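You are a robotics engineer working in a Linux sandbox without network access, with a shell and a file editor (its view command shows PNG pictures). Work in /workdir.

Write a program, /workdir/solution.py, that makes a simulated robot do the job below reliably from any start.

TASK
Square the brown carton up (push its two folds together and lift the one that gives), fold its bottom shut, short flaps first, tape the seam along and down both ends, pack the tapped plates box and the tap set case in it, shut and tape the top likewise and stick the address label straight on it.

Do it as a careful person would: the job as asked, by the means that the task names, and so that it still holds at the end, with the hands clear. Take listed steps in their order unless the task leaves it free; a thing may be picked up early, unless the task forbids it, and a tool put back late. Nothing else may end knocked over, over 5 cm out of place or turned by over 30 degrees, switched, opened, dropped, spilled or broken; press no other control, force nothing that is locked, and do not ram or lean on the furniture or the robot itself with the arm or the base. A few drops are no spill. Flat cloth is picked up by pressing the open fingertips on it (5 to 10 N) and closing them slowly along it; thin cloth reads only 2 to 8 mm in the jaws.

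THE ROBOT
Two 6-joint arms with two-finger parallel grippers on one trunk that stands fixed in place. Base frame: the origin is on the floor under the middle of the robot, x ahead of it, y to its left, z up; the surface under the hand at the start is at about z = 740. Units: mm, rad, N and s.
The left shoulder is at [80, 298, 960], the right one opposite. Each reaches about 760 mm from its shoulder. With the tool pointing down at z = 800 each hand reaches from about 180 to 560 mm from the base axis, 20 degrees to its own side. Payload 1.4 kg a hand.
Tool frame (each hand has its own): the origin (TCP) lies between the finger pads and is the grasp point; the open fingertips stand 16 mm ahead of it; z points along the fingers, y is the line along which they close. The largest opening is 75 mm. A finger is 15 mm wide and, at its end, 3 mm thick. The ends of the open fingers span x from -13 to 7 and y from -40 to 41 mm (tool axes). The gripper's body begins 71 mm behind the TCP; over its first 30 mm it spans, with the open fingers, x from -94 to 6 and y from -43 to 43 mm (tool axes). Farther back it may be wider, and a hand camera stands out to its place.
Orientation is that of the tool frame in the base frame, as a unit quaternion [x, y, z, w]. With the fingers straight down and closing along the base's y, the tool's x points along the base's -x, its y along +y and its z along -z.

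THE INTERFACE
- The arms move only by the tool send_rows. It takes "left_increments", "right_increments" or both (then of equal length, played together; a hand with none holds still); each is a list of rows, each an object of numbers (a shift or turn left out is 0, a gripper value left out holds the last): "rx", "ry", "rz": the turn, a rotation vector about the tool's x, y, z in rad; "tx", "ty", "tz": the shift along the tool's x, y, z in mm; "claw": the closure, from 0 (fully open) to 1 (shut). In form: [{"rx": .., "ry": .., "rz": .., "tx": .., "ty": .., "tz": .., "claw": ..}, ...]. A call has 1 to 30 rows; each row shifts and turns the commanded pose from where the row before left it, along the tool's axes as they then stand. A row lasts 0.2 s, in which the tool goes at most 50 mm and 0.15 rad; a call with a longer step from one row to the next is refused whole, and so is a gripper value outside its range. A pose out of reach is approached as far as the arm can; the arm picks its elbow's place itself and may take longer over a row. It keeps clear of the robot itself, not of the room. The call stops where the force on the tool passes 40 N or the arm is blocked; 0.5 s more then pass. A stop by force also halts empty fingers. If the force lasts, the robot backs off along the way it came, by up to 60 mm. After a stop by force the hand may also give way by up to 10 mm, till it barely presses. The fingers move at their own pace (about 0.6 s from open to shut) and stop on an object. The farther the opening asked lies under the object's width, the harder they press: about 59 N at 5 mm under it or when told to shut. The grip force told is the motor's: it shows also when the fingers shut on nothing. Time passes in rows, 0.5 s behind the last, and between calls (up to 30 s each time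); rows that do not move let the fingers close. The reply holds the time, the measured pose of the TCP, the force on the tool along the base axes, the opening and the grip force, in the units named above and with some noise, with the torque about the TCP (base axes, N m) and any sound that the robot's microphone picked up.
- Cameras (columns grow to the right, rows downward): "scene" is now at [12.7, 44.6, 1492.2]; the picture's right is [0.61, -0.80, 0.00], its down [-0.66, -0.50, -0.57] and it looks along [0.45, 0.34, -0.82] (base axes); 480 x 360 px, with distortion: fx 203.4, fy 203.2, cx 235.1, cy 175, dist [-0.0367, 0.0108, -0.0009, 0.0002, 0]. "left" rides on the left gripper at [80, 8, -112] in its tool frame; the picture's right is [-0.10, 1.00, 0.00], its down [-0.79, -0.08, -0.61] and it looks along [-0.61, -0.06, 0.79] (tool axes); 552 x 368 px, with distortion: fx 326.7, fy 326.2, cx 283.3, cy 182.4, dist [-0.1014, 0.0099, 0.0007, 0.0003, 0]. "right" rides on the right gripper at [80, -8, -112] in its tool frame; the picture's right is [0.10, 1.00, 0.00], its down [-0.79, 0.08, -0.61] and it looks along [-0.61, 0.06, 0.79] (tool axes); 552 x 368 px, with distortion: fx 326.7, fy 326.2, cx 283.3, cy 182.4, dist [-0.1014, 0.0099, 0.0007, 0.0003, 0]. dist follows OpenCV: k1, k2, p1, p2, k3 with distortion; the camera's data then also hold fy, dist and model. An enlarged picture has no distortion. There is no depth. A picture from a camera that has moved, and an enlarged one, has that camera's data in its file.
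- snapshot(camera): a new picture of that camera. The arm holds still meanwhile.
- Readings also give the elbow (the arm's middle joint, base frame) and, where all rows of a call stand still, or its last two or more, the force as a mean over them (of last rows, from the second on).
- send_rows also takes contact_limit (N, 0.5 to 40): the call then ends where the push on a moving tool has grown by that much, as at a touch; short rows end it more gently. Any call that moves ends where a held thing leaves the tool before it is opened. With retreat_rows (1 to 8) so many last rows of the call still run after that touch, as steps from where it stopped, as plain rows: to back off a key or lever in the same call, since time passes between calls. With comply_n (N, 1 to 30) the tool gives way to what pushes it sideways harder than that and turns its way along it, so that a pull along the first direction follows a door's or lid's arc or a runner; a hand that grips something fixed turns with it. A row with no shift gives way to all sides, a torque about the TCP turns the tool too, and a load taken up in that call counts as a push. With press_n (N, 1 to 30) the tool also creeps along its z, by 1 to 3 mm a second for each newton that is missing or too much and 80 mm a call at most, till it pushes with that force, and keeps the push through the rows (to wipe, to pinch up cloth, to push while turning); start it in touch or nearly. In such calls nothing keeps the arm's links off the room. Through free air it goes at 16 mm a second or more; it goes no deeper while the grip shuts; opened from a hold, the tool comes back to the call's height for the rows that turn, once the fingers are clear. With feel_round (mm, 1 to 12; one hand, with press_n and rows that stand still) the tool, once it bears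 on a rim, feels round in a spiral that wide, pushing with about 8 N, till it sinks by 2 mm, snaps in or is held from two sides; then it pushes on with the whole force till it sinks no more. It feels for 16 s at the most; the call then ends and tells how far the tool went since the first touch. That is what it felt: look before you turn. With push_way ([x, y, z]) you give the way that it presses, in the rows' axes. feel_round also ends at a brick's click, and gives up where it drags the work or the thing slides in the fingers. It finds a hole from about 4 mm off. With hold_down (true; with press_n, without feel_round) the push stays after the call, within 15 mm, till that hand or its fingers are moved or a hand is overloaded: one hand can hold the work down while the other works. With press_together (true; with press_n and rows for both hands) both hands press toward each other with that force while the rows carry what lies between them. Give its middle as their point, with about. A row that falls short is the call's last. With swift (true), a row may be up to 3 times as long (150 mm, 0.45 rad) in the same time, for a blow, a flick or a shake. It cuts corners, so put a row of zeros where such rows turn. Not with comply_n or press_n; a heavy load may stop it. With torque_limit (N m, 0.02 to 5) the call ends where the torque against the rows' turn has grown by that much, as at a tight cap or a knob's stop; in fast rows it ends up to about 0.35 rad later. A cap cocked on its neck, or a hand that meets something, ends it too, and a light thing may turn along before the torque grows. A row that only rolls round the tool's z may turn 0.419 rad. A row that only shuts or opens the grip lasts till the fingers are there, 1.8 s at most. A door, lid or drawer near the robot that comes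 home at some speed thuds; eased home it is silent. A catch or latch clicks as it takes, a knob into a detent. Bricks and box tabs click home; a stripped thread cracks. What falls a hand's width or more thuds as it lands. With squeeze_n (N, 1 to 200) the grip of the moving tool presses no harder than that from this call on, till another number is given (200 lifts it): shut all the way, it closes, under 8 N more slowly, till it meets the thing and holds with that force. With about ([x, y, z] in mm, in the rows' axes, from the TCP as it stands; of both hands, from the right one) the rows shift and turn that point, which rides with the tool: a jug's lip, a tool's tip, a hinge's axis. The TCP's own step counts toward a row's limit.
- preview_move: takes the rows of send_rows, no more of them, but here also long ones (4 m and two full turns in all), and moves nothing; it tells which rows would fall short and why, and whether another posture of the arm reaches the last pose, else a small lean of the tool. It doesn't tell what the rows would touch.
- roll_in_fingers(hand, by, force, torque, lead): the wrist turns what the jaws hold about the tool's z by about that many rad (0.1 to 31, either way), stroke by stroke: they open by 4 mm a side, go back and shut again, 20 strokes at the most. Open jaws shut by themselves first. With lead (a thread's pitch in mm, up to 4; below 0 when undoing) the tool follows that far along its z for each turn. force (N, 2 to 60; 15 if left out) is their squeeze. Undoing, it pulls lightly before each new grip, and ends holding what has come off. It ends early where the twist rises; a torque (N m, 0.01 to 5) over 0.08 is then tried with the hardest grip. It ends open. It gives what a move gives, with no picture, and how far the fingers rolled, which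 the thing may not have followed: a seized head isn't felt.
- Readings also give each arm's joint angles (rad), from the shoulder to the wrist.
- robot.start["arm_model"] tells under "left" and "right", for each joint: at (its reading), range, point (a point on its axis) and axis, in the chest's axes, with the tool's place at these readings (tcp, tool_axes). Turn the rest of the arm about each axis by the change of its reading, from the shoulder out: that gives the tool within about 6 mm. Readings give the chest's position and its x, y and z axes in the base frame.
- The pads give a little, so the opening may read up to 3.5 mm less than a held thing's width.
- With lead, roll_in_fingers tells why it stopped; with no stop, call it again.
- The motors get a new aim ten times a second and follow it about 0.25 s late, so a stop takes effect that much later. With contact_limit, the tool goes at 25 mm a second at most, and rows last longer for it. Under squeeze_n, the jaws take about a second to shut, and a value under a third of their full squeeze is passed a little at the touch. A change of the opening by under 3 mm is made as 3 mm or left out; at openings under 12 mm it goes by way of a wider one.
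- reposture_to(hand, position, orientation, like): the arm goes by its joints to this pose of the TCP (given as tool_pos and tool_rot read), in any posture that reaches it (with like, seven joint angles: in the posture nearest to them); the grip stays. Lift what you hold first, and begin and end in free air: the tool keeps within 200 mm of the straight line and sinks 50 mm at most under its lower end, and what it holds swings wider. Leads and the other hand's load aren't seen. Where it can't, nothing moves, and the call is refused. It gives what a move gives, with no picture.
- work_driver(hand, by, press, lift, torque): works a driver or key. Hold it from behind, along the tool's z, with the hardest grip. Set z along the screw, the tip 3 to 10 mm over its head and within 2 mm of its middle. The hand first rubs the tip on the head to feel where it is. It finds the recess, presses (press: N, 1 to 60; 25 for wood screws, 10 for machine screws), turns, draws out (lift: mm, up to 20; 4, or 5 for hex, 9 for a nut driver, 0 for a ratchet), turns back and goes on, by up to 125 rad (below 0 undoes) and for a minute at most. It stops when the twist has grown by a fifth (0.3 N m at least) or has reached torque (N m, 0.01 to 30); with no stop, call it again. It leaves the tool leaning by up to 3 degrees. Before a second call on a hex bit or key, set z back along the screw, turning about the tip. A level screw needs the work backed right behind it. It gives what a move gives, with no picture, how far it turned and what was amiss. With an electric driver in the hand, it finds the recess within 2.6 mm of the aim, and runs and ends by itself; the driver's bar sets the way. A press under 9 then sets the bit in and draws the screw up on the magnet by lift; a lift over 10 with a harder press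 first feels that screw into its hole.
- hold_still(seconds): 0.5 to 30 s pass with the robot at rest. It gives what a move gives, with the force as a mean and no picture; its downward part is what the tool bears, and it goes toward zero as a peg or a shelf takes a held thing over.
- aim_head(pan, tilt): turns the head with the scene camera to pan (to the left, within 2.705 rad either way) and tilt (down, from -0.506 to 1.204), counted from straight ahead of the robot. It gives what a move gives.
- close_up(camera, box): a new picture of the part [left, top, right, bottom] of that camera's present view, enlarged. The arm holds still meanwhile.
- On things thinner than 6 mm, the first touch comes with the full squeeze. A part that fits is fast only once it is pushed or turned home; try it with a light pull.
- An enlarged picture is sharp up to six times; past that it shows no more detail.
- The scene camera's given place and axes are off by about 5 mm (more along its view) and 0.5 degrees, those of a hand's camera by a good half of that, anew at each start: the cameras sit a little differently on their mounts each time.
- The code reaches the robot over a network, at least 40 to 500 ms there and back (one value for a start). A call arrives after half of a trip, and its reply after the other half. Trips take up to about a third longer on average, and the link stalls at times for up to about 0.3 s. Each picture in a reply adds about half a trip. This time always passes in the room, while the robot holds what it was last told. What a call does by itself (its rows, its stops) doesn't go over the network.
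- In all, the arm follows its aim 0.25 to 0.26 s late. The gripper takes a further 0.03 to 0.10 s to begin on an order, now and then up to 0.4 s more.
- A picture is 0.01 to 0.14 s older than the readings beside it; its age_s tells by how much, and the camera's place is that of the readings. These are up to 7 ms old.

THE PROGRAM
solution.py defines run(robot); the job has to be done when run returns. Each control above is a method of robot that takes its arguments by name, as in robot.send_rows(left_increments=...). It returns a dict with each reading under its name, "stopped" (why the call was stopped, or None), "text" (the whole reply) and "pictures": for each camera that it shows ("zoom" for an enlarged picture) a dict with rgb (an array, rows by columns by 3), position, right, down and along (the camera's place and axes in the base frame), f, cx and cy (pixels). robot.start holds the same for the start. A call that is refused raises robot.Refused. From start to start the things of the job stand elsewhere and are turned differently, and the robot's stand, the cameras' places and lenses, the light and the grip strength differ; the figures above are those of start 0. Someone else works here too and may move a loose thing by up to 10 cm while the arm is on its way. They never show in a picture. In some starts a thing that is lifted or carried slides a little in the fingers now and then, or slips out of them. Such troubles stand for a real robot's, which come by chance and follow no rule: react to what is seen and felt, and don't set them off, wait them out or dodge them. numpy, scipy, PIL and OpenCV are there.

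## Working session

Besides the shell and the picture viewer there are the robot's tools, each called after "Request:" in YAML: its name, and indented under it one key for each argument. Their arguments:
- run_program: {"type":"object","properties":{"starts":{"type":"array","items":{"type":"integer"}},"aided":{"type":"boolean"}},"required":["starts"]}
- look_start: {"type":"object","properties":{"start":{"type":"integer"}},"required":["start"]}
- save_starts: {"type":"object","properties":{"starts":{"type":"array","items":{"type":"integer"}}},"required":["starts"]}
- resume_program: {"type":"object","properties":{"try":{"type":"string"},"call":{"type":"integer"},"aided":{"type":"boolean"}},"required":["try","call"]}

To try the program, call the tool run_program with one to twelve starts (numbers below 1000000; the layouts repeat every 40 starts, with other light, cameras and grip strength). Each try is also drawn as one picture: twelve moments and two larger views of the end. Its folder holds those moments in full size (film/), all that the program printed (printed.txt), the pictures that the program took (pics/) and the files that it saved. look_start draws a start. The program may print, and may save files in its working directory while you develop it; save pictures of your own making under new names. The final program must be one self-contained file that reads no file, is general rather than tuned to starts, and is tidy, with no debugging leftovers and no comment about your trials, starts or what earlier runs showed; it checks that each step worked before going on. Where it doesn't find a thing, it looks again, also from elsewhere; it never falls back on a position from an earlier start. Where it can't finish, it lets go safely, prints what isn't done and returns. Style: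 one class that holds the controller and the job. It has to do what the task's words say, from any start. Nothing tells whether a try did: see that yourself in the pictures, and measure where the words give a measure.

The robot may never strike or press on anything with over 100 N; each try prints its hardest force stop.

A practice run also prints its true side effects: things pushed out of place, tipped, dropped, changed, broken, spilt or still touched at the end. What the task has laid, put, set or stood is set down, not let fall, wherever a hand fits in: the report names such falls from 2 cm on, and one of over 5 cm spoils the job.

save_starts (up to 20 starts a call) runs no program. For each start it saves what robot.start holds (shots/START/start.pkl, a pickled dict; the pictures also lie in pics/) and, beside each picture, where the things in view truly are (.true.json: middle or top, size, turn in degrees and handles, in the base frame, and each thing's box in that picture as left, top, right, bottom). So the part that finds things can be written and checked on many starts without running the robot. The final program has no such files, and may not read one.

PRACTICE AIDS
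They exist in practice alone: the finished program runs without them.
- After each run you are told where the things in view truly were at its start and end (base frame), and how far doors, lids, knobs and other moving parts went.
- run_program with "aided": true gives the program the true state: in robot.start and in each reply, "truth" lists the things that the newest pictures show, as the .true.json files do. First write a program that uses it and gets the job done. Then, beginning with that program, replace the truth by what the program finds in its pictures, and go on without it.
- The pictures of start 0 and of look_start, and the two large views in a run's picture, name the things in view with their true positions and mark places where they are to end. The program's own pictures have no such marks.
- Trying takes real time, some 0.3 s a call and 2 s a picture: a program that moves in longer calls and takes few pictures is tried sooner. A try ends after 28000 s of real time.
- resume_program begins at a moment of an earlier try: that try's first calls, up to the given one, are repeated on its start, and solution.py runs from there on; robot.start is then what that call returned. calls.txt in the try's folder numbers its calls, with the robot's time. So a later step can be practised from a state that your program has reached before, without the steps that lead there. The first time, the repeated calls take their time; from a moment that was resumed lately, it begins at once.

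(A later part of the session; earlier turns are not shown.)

View /workdir/view/a.png

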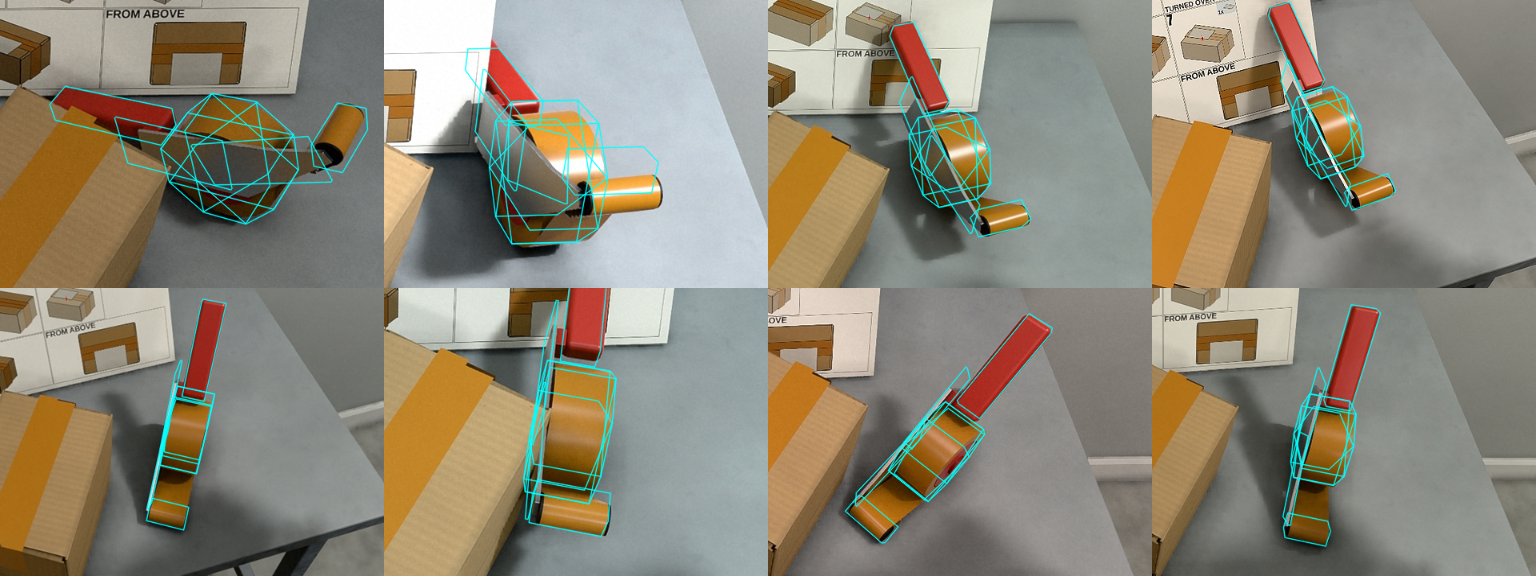

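```bash
cd /workdir && ls && ls prog exp dev | head -120 && cat build && wc -l prog/*
```

```text
__pycache__
build
dev
exp
mk
pics
prog
runs
shots
show
solution.py
src
start0
tools
view
dev:
dev.py
final_102.py
prog_090
prog_095
prog_096
prog_097
prog_100
prog_102
prog_116
prog_119

exp:
d1.py
d2.py
d20.py
d21.py
d22.py
d3.py
d30.py
d4.py
d5.py
drop.py
e1.py
e10.py
e11.py
e12.py
e13.py
e14.py
e15.py
e16.py
e17.py
e18.py
e19.py
e2.py
e20.py
e3.py
e4.py
e5.py
e6.py
e7.py
e8.py
e9.py
gun.py
mid.py
x.py

prog:
10_geometry.py
15_poses.py
20_vision.py
30_motion.py
40_look.py
50_handling.py
60_carton.py
70_tape.py
80_pack.py
85_label.py
90_job.py
#!/usr/bin/env python3
"""build [final] | [-r RUN[_startS] KEY] exp files"""
import sys,glob,pickle,zlib,base64,os,py_compile
os.chdir('/workdir');a=sys.argv[1:]
s=''.join(open(f).read() for f in sorted(glob.glob('prog/*.py')))
open('/tmp/prog.py','w').write(s)
if a!=['final']:
    res,off,key=None,0,None
    if a and a[0]=='-r':
        d=glob.glob('runs/%s*'%a[1])[0] if '_' not in a[1] else 'runs/'+a[1]
        D=pickle.loads(zlib.decompress(open(glob.glob(d+'/**/log.pkl',recursive=True)[0],'rb').read()))
        key=int(a[2]) if a[2].isdigit() else a[2]
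        off,state,readings=D['saved'][key];res=base64.b64encode(zlib.compress(pickle.dumps((state,readings)))).decode()
        print('resume',os.path.basename(d),off);a=a[3:]
    s+='\n\nRESUME, OFFSET, FIRST = %r, %d, %r\n'%(res,off,key)+open('dev/dev.py').read()+''.join(open(f).read() for f in a)
open('solution.py','w').write(s);py_compile.compile('solution.py',doraise=True)
  379 prog/10_geometry.py
  187 prog/15_poses.py
  302 prog/20_vision.py
  225 prog/30_motion.py
  186 prog/40_look.py
  126 prog/50_handling.py
  297 prog/60_carton.py
  164 prog/70_tape.py
   35 prog/80_pack.py
   50 prog/85_label.py
   69 prog/90_job.py
 2020 total
```

```bash
cd /workdir && cat prog/70_tape.py && cat exp/d30.py exp/d5.py && cat show
```

```text
    # Taping

    def gun_rest(self, way=lambda state: []):
        """A place for the gun in the hand beside the work, turned so that the hand can take it either way round,
        and can go through the poses that way gives for it."""
        others = self.obstacles('carton') + [(on_table(self.work_spot()), vec(170, 130, 100))]

        def merit(state):
            now, *later = (min(self.slack(R, shifted(gun_frame(state) @ grip, UP * height)) for height in (0, 80))
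                           for grip in (self.held[R][1], TAPING_GRIP, *CARRYING_GRIPS[:2]))
            now = min(now, gap(balls_of(bulk('gun', state), 40), others) - 15, *(self.slack(R, T) for T in way(state)),
                      gap(self.balls(R, gun_frame(state) @ self.held[R][1], 75), self.obstacles()) - 12)
            return min(now, 3), min(now, *later)

        places = itertools.product((400, 430, 460), (-330, -355, -380), range(-60, 181, 10))
        return max((vec(*place, 0, 0) for place in places), key=merit)

    def find_gun(self):
        """The gun's state. If it has fallen badly, it is first brought to lie in the open, right side up."""
        for _ in range(6):
            state = self.find('gun', GUN_RESTS)
            grips = flank_grips(state) if on_edge(state) else TURNING_GRIPS if state[ROLL] else CARRYING_GRIPS
            if self.freed(R, 'gun', grips):
                continue
            if on_edge(state):
                self.lay_gun_flat(grips)
            elif state[ROLL]:
                self.turn_gun_over()
            else:
                return state
        raise RuntimeError('the gun does not come to lie right')

    def lay_gun_flat(self, grips):
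        """Lifts the gun that stands on edge, and sets it down leaning so far that it sinks onto its side."""
        roll = self.pick(R, 'gun', grips)[ROLL]
        grip, foot = self.held[R][1], vec(0, 50 - 0.7 * roll, -29)
        squared = pose(grip[:3, 3], axes(grip[:3, 2] * (1, 1, 0), grip[:3, 0]))
        self.held[R] = 'gun', tip_pose(foot, rx(roll / 3), foot) @ squared
        self.put(R, self.gun_rest())

    def turn_gun_over(self):
        """Lifts the gun by its handle in a light grip, so that it swings nose down, and lays it down the other way."""
        def way(state):
            return [shifted(gun_frame(state) @ pose(rot=ry(55 * part)) @ gun_grip(-20, hanging * part, end), -UP * 4 * part)
                    for part in np.linspace(1, 0, 6)]

        self.pick(R, 'gun', TURNING_GRIPS, 10)
        end = 0 if self.held[R][1][1, 1] > 0 else 180
        self.move({R: [eased(R, shifted(self.aim(R), UP * height)) for height in (80, 160, 240)]}, 60)
        self.grip(R, 0)
        hanging = min(range(40, 141, 5), key=lambda pitch: (self.tool(R) @ inv(gun_grip(-20, pitch, end)))[2, 0])
        self.held[R] = 'gun', gun_grip(-20, 0, end)
        state = self.gun_rest(way)
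        self.held[R] = 'gun', gun_grip(-20, hanging, end)
        self.travel(R, shifted(way(state)[0], UP * 35))
        self.move({R: way(state)[0]}, 40)
        self.grip(R, 0, 10)
        self.move({R: way(state)}, 50)
        self.release(R, state)

    def take_gun(self):
        """Takes the gun for taping. Where the wrist cannot turn that far as the gun lies, it is laid anew."""
        for _ in range(3):
            state = self.find_gun()
            if self.gun_home is None:
                self.gun_home = state
            if self.grip_room(R, 'gun', state, TAPING_GRIP) > 10:
                break
            self.rest_gun()
        self.pick(R, 'gun', [TAPING_GRIP])

    def rest_gun(self):
        self.pick(R, 'gun', CARRYING_GRIPS)
        self.put(R, self.gun_rest())

    def return_gun(self):
        for _ in range(4):
            state = self.find_gun()
            if norm((state - self.gun_home)[:2]) < 18 and abs(wrapped(state[2] - self.gun_home[2])) < 8:
                return
            both = [grip for grip in CARRYING_GRIPS
                    if min(self.grip_room(R, 'gun', place, grip) for place in (state, self.gun_home)) > 4]
            self.pick(R, 'gun', both or CARRYING_GRIPS)
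            self.put(R, self.gun_home if both else self.gun_rest())
        raise RuntimeError('the gun does not come back to its place')

    def run_tape(self, press, aside):
        """Rolls the tape up one end of the carton, along the seam and down the other end, and cuts it.
        The gun goes back the way it came, which keeps it over the table."""
        def gun(along, height, slope, ahead=0, down=0):
            across = aside + np.interp(along, *SEAM_STEERING)
            return self.holding(R, gun_on(state, (across, along, height), slope), rz(state[2]) @ (0, ahead, -down))

        def roll(*stations, speed=30):
            """Gives how far along the seam and how high the roller has got."""
            self.heard = ''
            self.move({R: [gun(*station) for station in stations]}, speed)
            return (inv(lid(state)) @ self.tool(R) @ inv(self.held[R][1]))[1:3, 3]

        wall = HALF_LENGTH + CARD / 2 + ROLLER
        state = self.approach('carton', lambda state: {L: seam_hold(state, 65)}, 50)
        self.move({L: seam_hold(state, 40, 2)}, 40)
        self.bear_down(L, lambda force: seam_hold(state, 3, force), 20)
        way_here = self.travel(R, gun(-wall - 25, -20, 96))
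        roll((-wall - 20, -58, 96), speed=80)
        roll((-wall, -58, 96, 7.5))
        roll((-wall, -12, 96, 7.5))
        lag = -88 - roll((-wall, -2, 96, 1), (-wall, 32, 96), (-88, 32, 95))[0]
        _, level = roll((lag - 88, 32, 95), (lag - 88, ROLLER, 95), (lag - 92, ROLLER, 95, 0, 9))
        if level < -3:
            raise RuntimeError('the roller does not get onto the carton')
        roll((lag - 45, level, 95, 0, press))
        self.move({L: [seam_hold(state, 0), shifted(seam_hold(state, 45), rz(state[2]) @ LEFT * 40)]}, 80)
        self.travel(L, side_hold(state, 35), 24)
        self.move({L: side_hold(state, 0)}, 40)
        self.bear_down(L, lambda force: side_hold(state, 0, force), 24)
        lag = 85 - roll((0, level, 85, 0, press), (50, level, 65, 0, press), (85, level, 54, 0, press))[0]
        roll((lag + 104, level, 47, 0, press), (lag + 112, level - 2, 45, 0, 3))
        for out in (12, 22, 32):
            if roll((wall + out, level - 8, 43), (wall + out, level - 28, 43))[1] < level - 15:
                break
        else:
            raise RuntimeError("the roller does not get over the carton's edge")
        face = roll((wall, level - 28, 43, -2))[0]
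        end = 2 * level - 95 - roll((face, level - 27, 43, -6.5))[1]
        roll((face, end, 43, -6.5), speed=20)
        for slope in (50, 58, 66, 74):
            roll((face, end, slope, -3))
            if 'snap' in self.heard:
                break
        state[UPPER] = 90
        roll((wall + 30, -58, 52), (wall + 30, 35, 52), (50, 35, 66), (0, 35, 85), (-wall - 25, 28, 86),
             (-wall - 25, -20, 96), speed=160)
        self.play({R: way_here[::-1]})
        self.put(R, self.gun_rest())
        self.move({L: [side_hold(state, 0), side_hold(state, 35)]}, 60)
        self.stand_clear(L)

    def tape(self):
        lower = self.things['carton'][LOWER]
        for press, aside in ((7.5, 0), (9, 5), (10, -5)):
            self.find('carton', [form(upper=(fold, fold, 90, 90), lower=lower) for fold in (LONG_REST, 90)])
            if 'gun' not in self.things:
                self.find_gun()
                self.rest_gun()
            shut = self.taped()
            self.things['carton'][UPPER][:2] = 90 if shut else LONG_REST
            if shut:
                return
            self.take_gun()
            self.run_tape(press, aside)
        raise RuntimeError('the tape has a gap')

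    def taped(self):
        """Whether tape lies along the whole seam and down both ends. A hand's camera looks at the far end."""
        state = self.at_work()
        top = lid(state)
        near, far = (at(top, [(0, end * 104, -depth) for depth in (12, 30, 48)]) for end in (1, -1))
        seam = at(top, [(0, along, 0) for along in range(-90, 91, 15)])
        if not tape_shows(self.view(corners(carton_solid(state))), self.grey, np.r_[near, seam], top[:3, 0]):
            return False
        self.travel(R, end_outlook(state), 75)
        return tape_shows(self.picture(R), self.grey, far, top[:3, 0])

LAST=7;ARM={};ROUNDS=6
_call,_experiment=Dev.call,experiment
def call(self,control,**a):
    key=ARM.get('hand','')+'_increments'
    if 'row' in ARM and key in a:
        rows=a[key];r=ARM['row']
        if r<len(rows):
            h=ARM['hand'];ARM.clear()
            reply=_call(self,control,**{key:(rows[:r]+[dict(x,claw=0.1) for x in rows[r:r+2]]+[{}]*2)[:30]})
            return dict(reply,stopped='(%s hand) held thing left on purpose'%h)
        ARM['row']-=len(rows)
    return _call(self,control,**a)
def play(self,paths,*a,**k):
    if ARM.get('hand') in paths and 'row' not in ARM: ARM['row']=int(ARM['part']*len(paths[ARM['hand']]))
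    try: Packer.play(self,paths,*a,**k)
    except RuntimeError as e:
        if 'purpose' in str(e):
            for h in SIDE: self.renew_aim(h)
        raise
Dev.call,Dev.play=call,play
def tgun():
    g=TRUTH['red tape gun'];return '%s y%d t%d'%(np.int32(g['centre']),g['yaw'],g['tilt'])+' STALE'*(g['n']!=len(LOG))
def tries(p,step,n=2):
    for _ in range(n):
        try: step();return True
        except RuntimeError as e:
            print('  #%d'%(len(LOG)+OFFSET),*['%s:%d' % (f.name, f.lineno) for f in traceback.extract_tb(e.__traceback__)[1:]],str(e)[:60])
            for _ in range(3):
                try: p.let_go();break
                except RuntimeError: pass
    return False
def experiment(p):
    if not str(FIRST).startswith('d'): _experiment(p)
    rng=np.random.default_rng(int(abs(p.things['leaflet'][0])*1000)+len(LOG));out=[]
    def ready():
        p.find("carton")
        if "gun" not in p.things: p.find_gun();p.rest_gun()
        p.at_work();p.take_gun()
    for k in range(ROUNDS+1):
        ok=tries(p,ready);out.append('ok' if ok else 'FAIL');print('ready',ok,'#%d'%(len(LOG)+OFFSET),tcarton())
        if not ok or k==ROUNDS: break
        leg=(0,2,0,2,1,1)[k];part=rng.uniform(.4*(leg==0),1)
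        def carry():
            state=p.things['carton']
            g=lambda a,h,s:p.holding(R,gun_on(state,(0,a,h),s))
            p.travel(L,side_hold(state,35),24);p.move({L:side_hold(state,0)},40);p.bear_down(L,lambda force: side_hold(state,0,force),24)
            if leg==0: ARM.update(hand=R,part=part)
            way=p.travel(R,g(-139,-20,96))
            back=[g(*x) for x in((144,-58,52),(144,35,52),(50,35,66),(0,35,85),(-139,35,96),(-139,-20,96))]
            if leg==1:
                p.move({R:back[::-1]});ARM.update(hand=R,part=part);p.move({R:back},160)
            ARM.update(hand=R,part=part*.6);p.play({R:way[::-1]})
        tries(p,carry,1);ARM.clear()
        out.append('| %d/%.1f %s'%(leg,part,tgun()));print('drop',k,'#%d'%(len(LOG)+OFFSET),out[-1],tcarton());p.checkpoint('d%d'%k)
    if ok: p.put(R,p.gun_rest());out.append(tries(p,p.return_gun))
    say(*out)
def experiment(p):
    first=FIRST or 0;bad=[]
    for k,(task,step) in list(enumerate(p.steps()))[first:LAST]:
        ENDS[:]=['bottom']*(k in (4,5,6))+['top']*(k in (11,12,13))
        def logged():
            try: step()
            except Exception as e:
                bad.append('%d#%d %s'%(k+1,len(LOG)+OFFSET,str(e)[:45]))
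                print('  #%d'%(len(LOG)+OFFSET),*['%s:%d' % (f.name, f.lineno) for f in traceback.extract_tb(e.__traceback__)[1:]],tcarton());raise
        ok=p.attempt(logged)
        p.checkpoint(k+1)
        if k==0: errors(p)
        else: print('key',k+1,'#%d'%(len(LOG)+OFFSET),tcarton(),tlabel() if k>13 else '')
        if not ok: break
    say('DONE' if ok else 'FAILED '+task,bad)
LAST=99
#!/usr/bin/env python3
import sys,re,glob
s=''.join(open(f).read() for f in sorted(glob.glob('/workdir/prog/*.py')))
for n in sys.argv[1:]:
    for m in re.finditer(r'^( *)def %s\('%n,s,re.M):
        print(re.compile(r'.*?\n(?=\n*(?:^ {0,%d}\S|\Z))'%len(m.group(1)),re.S|re.M).match(s,m.start()).group(0))
```

```bash
cd /workdir && cat prog/15_poses.py && grep -n "GUN\|gun" prog/10_geometry.py prog/20_vision.py prog/40_look.py | head -80
```

```text
# How the hands meet the things

PACKED = {'tap set case': (30, 14), 'tapped plates box': (-28, -17)}  # place across the carton, lean of the hand


def grip_width(name, grip):
    if name == 'gun':
        return 56 if abs(grip[2, 1]) > 0.5 else 22
    return ITEMS[name][1] if name in ITEMS else 0


def item_grip(name, end, offset, pitch=0):
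    """The tool's pose in an item's frame, off its middle and pitched toward the camera's side."""
    height = ITEMS[name][2]
    point = vec(offset, 0, height / 2 - min(height / 2 - 1, 20))
    return pose(rot=rz(end)) @ tip_pose(point, axes((-sin(pitch), 0, -cos(pitch)), AHEAD))


def in_carton(state, name, lift=0):
    """An item's frame over its place in the carton, tilted so that the hand clears the flaps."""
    (across, lean), (_, half_width, half_height) = PACKED[name], ITEMS[name] / 2
    height = 8 + half_height * cos(lean) + half_width * abs(sin(lean))
    return on_table(state, height + lift) @ pose((across, 27, 0), ry(-lean) @ rz(90))


def gun_grip(along, pitch, end):
    """The tool's pose in the gun's frame; at the end 180 the camera's side is toward the roller."""
    return pose((along - 235, 33, -3), ry(180 - pitch) @ rz(end))


def flank_grips(state):
    """Grips from above on both flanks of the gun on edge: at the rim of the tape roll, or at the roller."""
    places = [(TAPE_ROLL + rz(angle) @ AHEAD * 46, angle) for angle in (-90, -105, -120, *range(45, 136, 15))]
    places += [(vec(0, 0, 0), angle) for angle in (-70, -50, -30)]
    grips = [pose(point, rz(angle) @ ry(lean - 90) @ rz(90 + end))
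             for lean in (0, 20, -20) for point, angle in places for end in (0, 180)]
    return [grip for grip in grips if (gun_frame(state) @ grip)[2, 2] < -0.6]


CARRYING_GRIPS = [gun_grip(35, pitch, end) for end in (0, 180) for pitch in (0, 15, -15, 30)]
TURNING_GRIPS = [shifted(gun_grip(-20, pitch, end), UP * 8) for pitch in (180, 165, 195, 150, 210) for end in (0, 180)]
TAPING_GRIP = gun_grip(42, 28, 180)
# Places along the seam, and how far across it the roller is steered there against the give of the wrist and the grip.
SEAM_STEERING = (-110, -95, 20, 80, 110, 114), (4, -3, -3, 6, 5, -2)


def lid(state):
    """The middle of the standing carton's upper face, with y along the seam."""
    return carton_frame(state) @ pose(UP * (LONG_HINGE + CARD / 2))


def gun_on(state, roller, slope):
    """The gun's frame in line with the seam; its handle rises at a slope toward the end where the tape ends."""
    return lid(state) @ pose(roller, axes(-AHEAD, vec(0, -cos(slope), -sin(slope))))


def seam_hold(state, height, force=0):
    """The left hand's open fingertips on both long flaps."""
    T = eased(L, lid(state) @ tip_pose(vec(0, 55, height), axes((0, -0.5, -0.87), LEFT)))
    return loaded(L, T, (at(T, TIP), -UP * force))


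def side_hold(state, back, force=0):
    """The left hand's open fingertips on the far long flap, out of the gun's way."""
    T = lid(state) @ tip_pose(vec(53, 30, 1), rz(17) @ axes((-sin(33), 0, -cos(33)), UP), vec(-4, 0, 15 + back))
    return loaded(L, T, (at(T, TIP), -UP * force))


def end_outlook(state):
    """The pose from which the right hand's camera sees the end that is turned away from the robot."""
    eye = vec(-160, -185, 125)
    return lid(state) @ tip_pose(eye, axes(vec(0, -HALF_LENGTH, -30) - eye, UP) @ rz(150) @ ry(22), CAMERA)


def label_grip(pitch, side):
    """The tool's pose in the label's frame: the fingers above and below its near edge, the camera to a side."""
    return tip_pose(vec(14 - LABEL[0] / 2, 0, 0), axes((cos(pitch), 0, -sin(pitch)), LEFT * side))


def label_place(state):
    """The label's frame on the carton: lengthwise on one half of the top, as the leaflet shows it."""
    return lid(state) @ pose((23, 0, 0), rz(-90))


def laying(state, side, angle, back=0):
    """The left hand with the label, which rises at an angle from its far edge on the carton."""
    return label_place(state) @ pose((99 - 99 * cos(angle) - back, 0, 4 + 99 * sin(angle))) @ label_grip(26, side)


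def dabbing(state, along, across=0, height=0, force=0):
    """The right hand's shut fingertips on the label."""
    T = eased(R, label_place(state) @ tip_pose(vec(along, across, height + 4), axes((-0.3, 0.4, -0.87), -LEFT)))
    return loaded(R, T, (at(T, TIP), -UP * force))


def edge_holds(state, station, spare, heights):
    """Shut fingertips on the table at both folds of the flat carton, to slide it."""
    return {hand: eased(hand, on_table(state) @ tip_pose(vec(station, side * (HALF_FLAT + spare), height),
                                                         axes((0, -0.1 * side, -1), -AHEAD)))
            for (hand, side), height in zip(SIDE.items(), np.ones(2) * heights)}


def fold_holds(state, angle=0, radius=120, back=0, height=0):
    """Shut fingertips at the lying carton's folds: the left one a stop, the right one raising its wall."""
    C = on_table(state, height) @ pose((-10, (HALF_WIDTH - 2) * sin(state[SHEAR]), 0))
    point = vec(0, -HALF_LENGTH - radius * cos(angle), radius * sin(angle))
    return {L: C @ tip_pose(vec(0, HALF_LENGTH + 5 + back, 2), axes((0, -sin(52), -cos(52)), -AHEAD) @ ry(-20)),
            R: eased(R, C @ tip_pose(point, axes((0, 0.3 - angle / 900, -1), -AHEAD)))}


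def fold_squeeze(state, height, tilt, force):
    """The right hand pushing along the flat carton, which is tilted up about its left fold."""
    along = rz(state[2]) @ (0, cos(tilt), -sin(tilt))
    point = at(on_table(state, height), (-10, HALF_FLAT + 3, 0)) - along * (2 * HALF_FLAT + 2)
    return loaded(R, eased(R, tip_pose(point, rz(state[2]) @ axes((0, 0.3, -1), -AHEAD))), (point, along * force))


def wall_pinch(point, yaw, spare=0, force=0, tilt=50, follow=0.65):
    """Shut fingertips on both end walls, to slide the carton. The right one is higher, which keeps it square."""
    poses = {}
    for hand, side in SIDE.items():
        inward = rz(yaw) @ LEFT * -side
        tip = point - inward * (HALF_LENGTH + 1.5 + spare) - UP * side * 5
        rot = axes((0, -side * sin(tilt), -cos(tilt)), -AHEAD)
        rot = rz(follow * yaw) @ rot if yaw * side > 0 else rot @ rz(yaw / 2)
        corner = vec(6 * np.clip(rot[:, 0] @ inward * 10, -1, 1), 0, 15)
        poses[hand] = loaded(hand, eased(hand, tip_pose(tip, rot, corner)), (tip, inward * force))
    return poses


def wall_grip(point, yaw, roll, spare=0, force=0):
    """Shut fingertips nearly square to both end walls, where their pads grip; rolled about the line between them."""
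    poses = {}
    for hand, side in SIDE.items():
        inward = rz(yaw) @ LEFT * -side
        tip = point - inward * (HALF_LENGTH + 3 + spare) - UP * side * 3
        arm = bearing(tip - inward * 178 + AHEAD * 40 - base(hand))
        heading = side * max(side * yaw, side * arm - 1)
        rot = rz(heading) @ axes((0, -side * sin(79), -cos(79)), -AHEAD) @ rz(-side * roll)
        poses[hand] = loaded(hand, tip_pose(tip, rot), (tip, inward * force))
    return poses


def facing(x, y):
    """The x, y and yaw of a carton that both hands can grip so at a place."""
    return vec(x, y, bearing((x - base(L)[0], y)))


def across_hinge(hand, H, tilt, lean):
    """Orientation of fingers that close across a hinge, tilted outward and leant back toward their arm."""
    along = H[:3, 1] * np.sign(H[:3, 1] @ {L: (0.25, -1, 0), R: (1, 0.4, 0)}[hand])
    return axes((-H[:3, 0] * sin(tilt) - UP * cos(tilt)) * cos(lean) + along * sin(lean), -along)


def flap_pinch(hand, H, height, out=0):
    """Fingers astride a standing flap."""
    return eased(hand, tip_pose(at(H, (out, 0, height)), across_hinge(hand, H, 0, 24)))


def short_pinches(state, hands, height):
    return {hand: flap_pinch(hand, hinge(state, {L: LEFT_SHORT, R: RIGHT_SHORT}[hand]), height) for hand in hands}


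def flap_point(H, angle):
    """The point of a flap's outer face that is pushed, and the way of the push."""
    flap = H @ pose(rot=ry(-angle))
    return at(flap, (CARD / 2, 0, np.interp(angle, (40, 90), (55, 45)))), -flap[:3, 0]


def on_flap(hand, H, angle, opening=70, tilt=28, lean=0, force=0):
    """The inner one of two open fingers on a flap's outer face."""
    point, way = flap_point(H, angle)
    rot = across_hinge(hand, H, tilt, lean)
    tip = vec(0, -np.sign(rot[:, 1] @ H[:3, 0]) * (opening / 2 + 2), 15)
    return loaded(hand, eased(hand, tip_pose(point, rot, tip), tip), (point, way * force))


def astride(H, angle, opening):
    """The left hand astride the far long flap, with its inner finger on the short flap of a hinge."""
    rot = H[:3, :3] @ axes((-sin(8), 0, -cos(8)), AHEAD)
    return tip_pose(flap_point(H, angle)[0], rot, (-3, -opening / 2, 15))


def together(poses):
    return {hand: [pair[hand] for pair in poses] for hand in poses[0]}
prog/10_geometry.py:304:# The gun's frame lies in its roller, with x along the handle and y toward the side of the roll.
prog/10_geometry.py:305:ROLLER, TAPE_ROLL, GUN_MIDDLE, GUN_WEIGHT = 12, vec(-109, 58, 0), vec(-120, 48, 0), 4.0
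prog/10_geometry.py:306:GUN_HANDLE = [(pose((-235, 33, 0)), vec(64, 11, 15))]
prog/10_geometry.py:307:GUN_HUB = [(pose(TAPE_ROLL + UP * 25, rz(angle)), vec(35, 9.4, 0.5)) for angle in range(0, 180, 30)]
prog/10_geometry.py:308:# Of a gun that lies upside down, its side plate leaves only these red parts in view.
prog/10_geometry.py:309:GUN_UNDERSIDE = [(pose((-250, 33, 7)), vec(41, 11, 15))] + [
prog/10_geometry.py:311:GUN_HEAD = ([(pose((-40, 25, 0)), vec(32, 22, 28)), (pose(), vec(12, 12, 27))]
prog/10_geometry.py:313:GUN_PLATE = [(pose((-150, 36, -28)), vec(56, 30, 1)), (pose((-62, 22, -28), rz(-20)), vec(60, 24, 1))]
prog/10_geometry.py:314:# Roll and nose angle of the gun at rest: on either side, on its back, or on its tape roll.
prog/10_geometry.py:315:GUN_RESTS = [(0, 0), (180, 0), (90, 6.5), (-90, 21.5), (-90, -2), (-90, -25), (-90, -48)]
prog/10_geometry.py:318:def gun_frame(state):
prog/10_geometry.py:319:    """For the gun on the table; its state gives the middle of the tape roll, and goes on with its roll and nose angle."""
prog/10_geometry.py:349:    if name == 'gun':
prog/10_geometry.py:350:        red = GUN_UNDERSIDE if state[ROLL] else GUN_HANDLE + GUN_HUB
prog/10_geometry.py:351:        return placed(gun_frame(state), GUN_HANDLE + GUN_HEAD[1:] if on_edge(state) else red)
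prog/10_geometry.py:361:    if name == 'gun':
prog/10_geometry.py:362:        return placed(gun_frame(state), GUN_HANDLE + GUN_HEAD)
prog/10_geometry.py:374:    return gun_frame(state) if name == 'gun' else shape(name, state)[0][0]
prog/10_geometry.py:378:    ('gun', GUN_HANDLE + GUN_HEAD), ('label', [(pose(), LABEL / 2)]),
prog/20_vision.py:67:            'gun': red - green > np.clip(0.3 + 2 * (green - blue), 0.35, 0.65),
prog/20_vision.py:299:          'gun': (vec(480, -270, 100, 0, 0), (240, 270, 180), ()),
prog/20_vision.py:300:          'carton': (np.r_[420, -70, 15, form(90, 88)], (170, 220, 85), ('gun',)),
prog/40_look.py:33:        shows_tape = name == 'gun' and on_edge(middle)  # which has much the colour of the carton
prog/40_look.py:41:            if (inv(gun_frame(middle)) @ picture['pose'])[2, 3] < 0:
prog/40_look.py:42:                hidden |= silhouette(picture, placed(gun_frame(middle), GUN_PLATE))
prog/40_look.py:91:                    state[2] = middle[2] + wrapped(state[2] - middle[2], 360 if name == 'gun' else 180)
```

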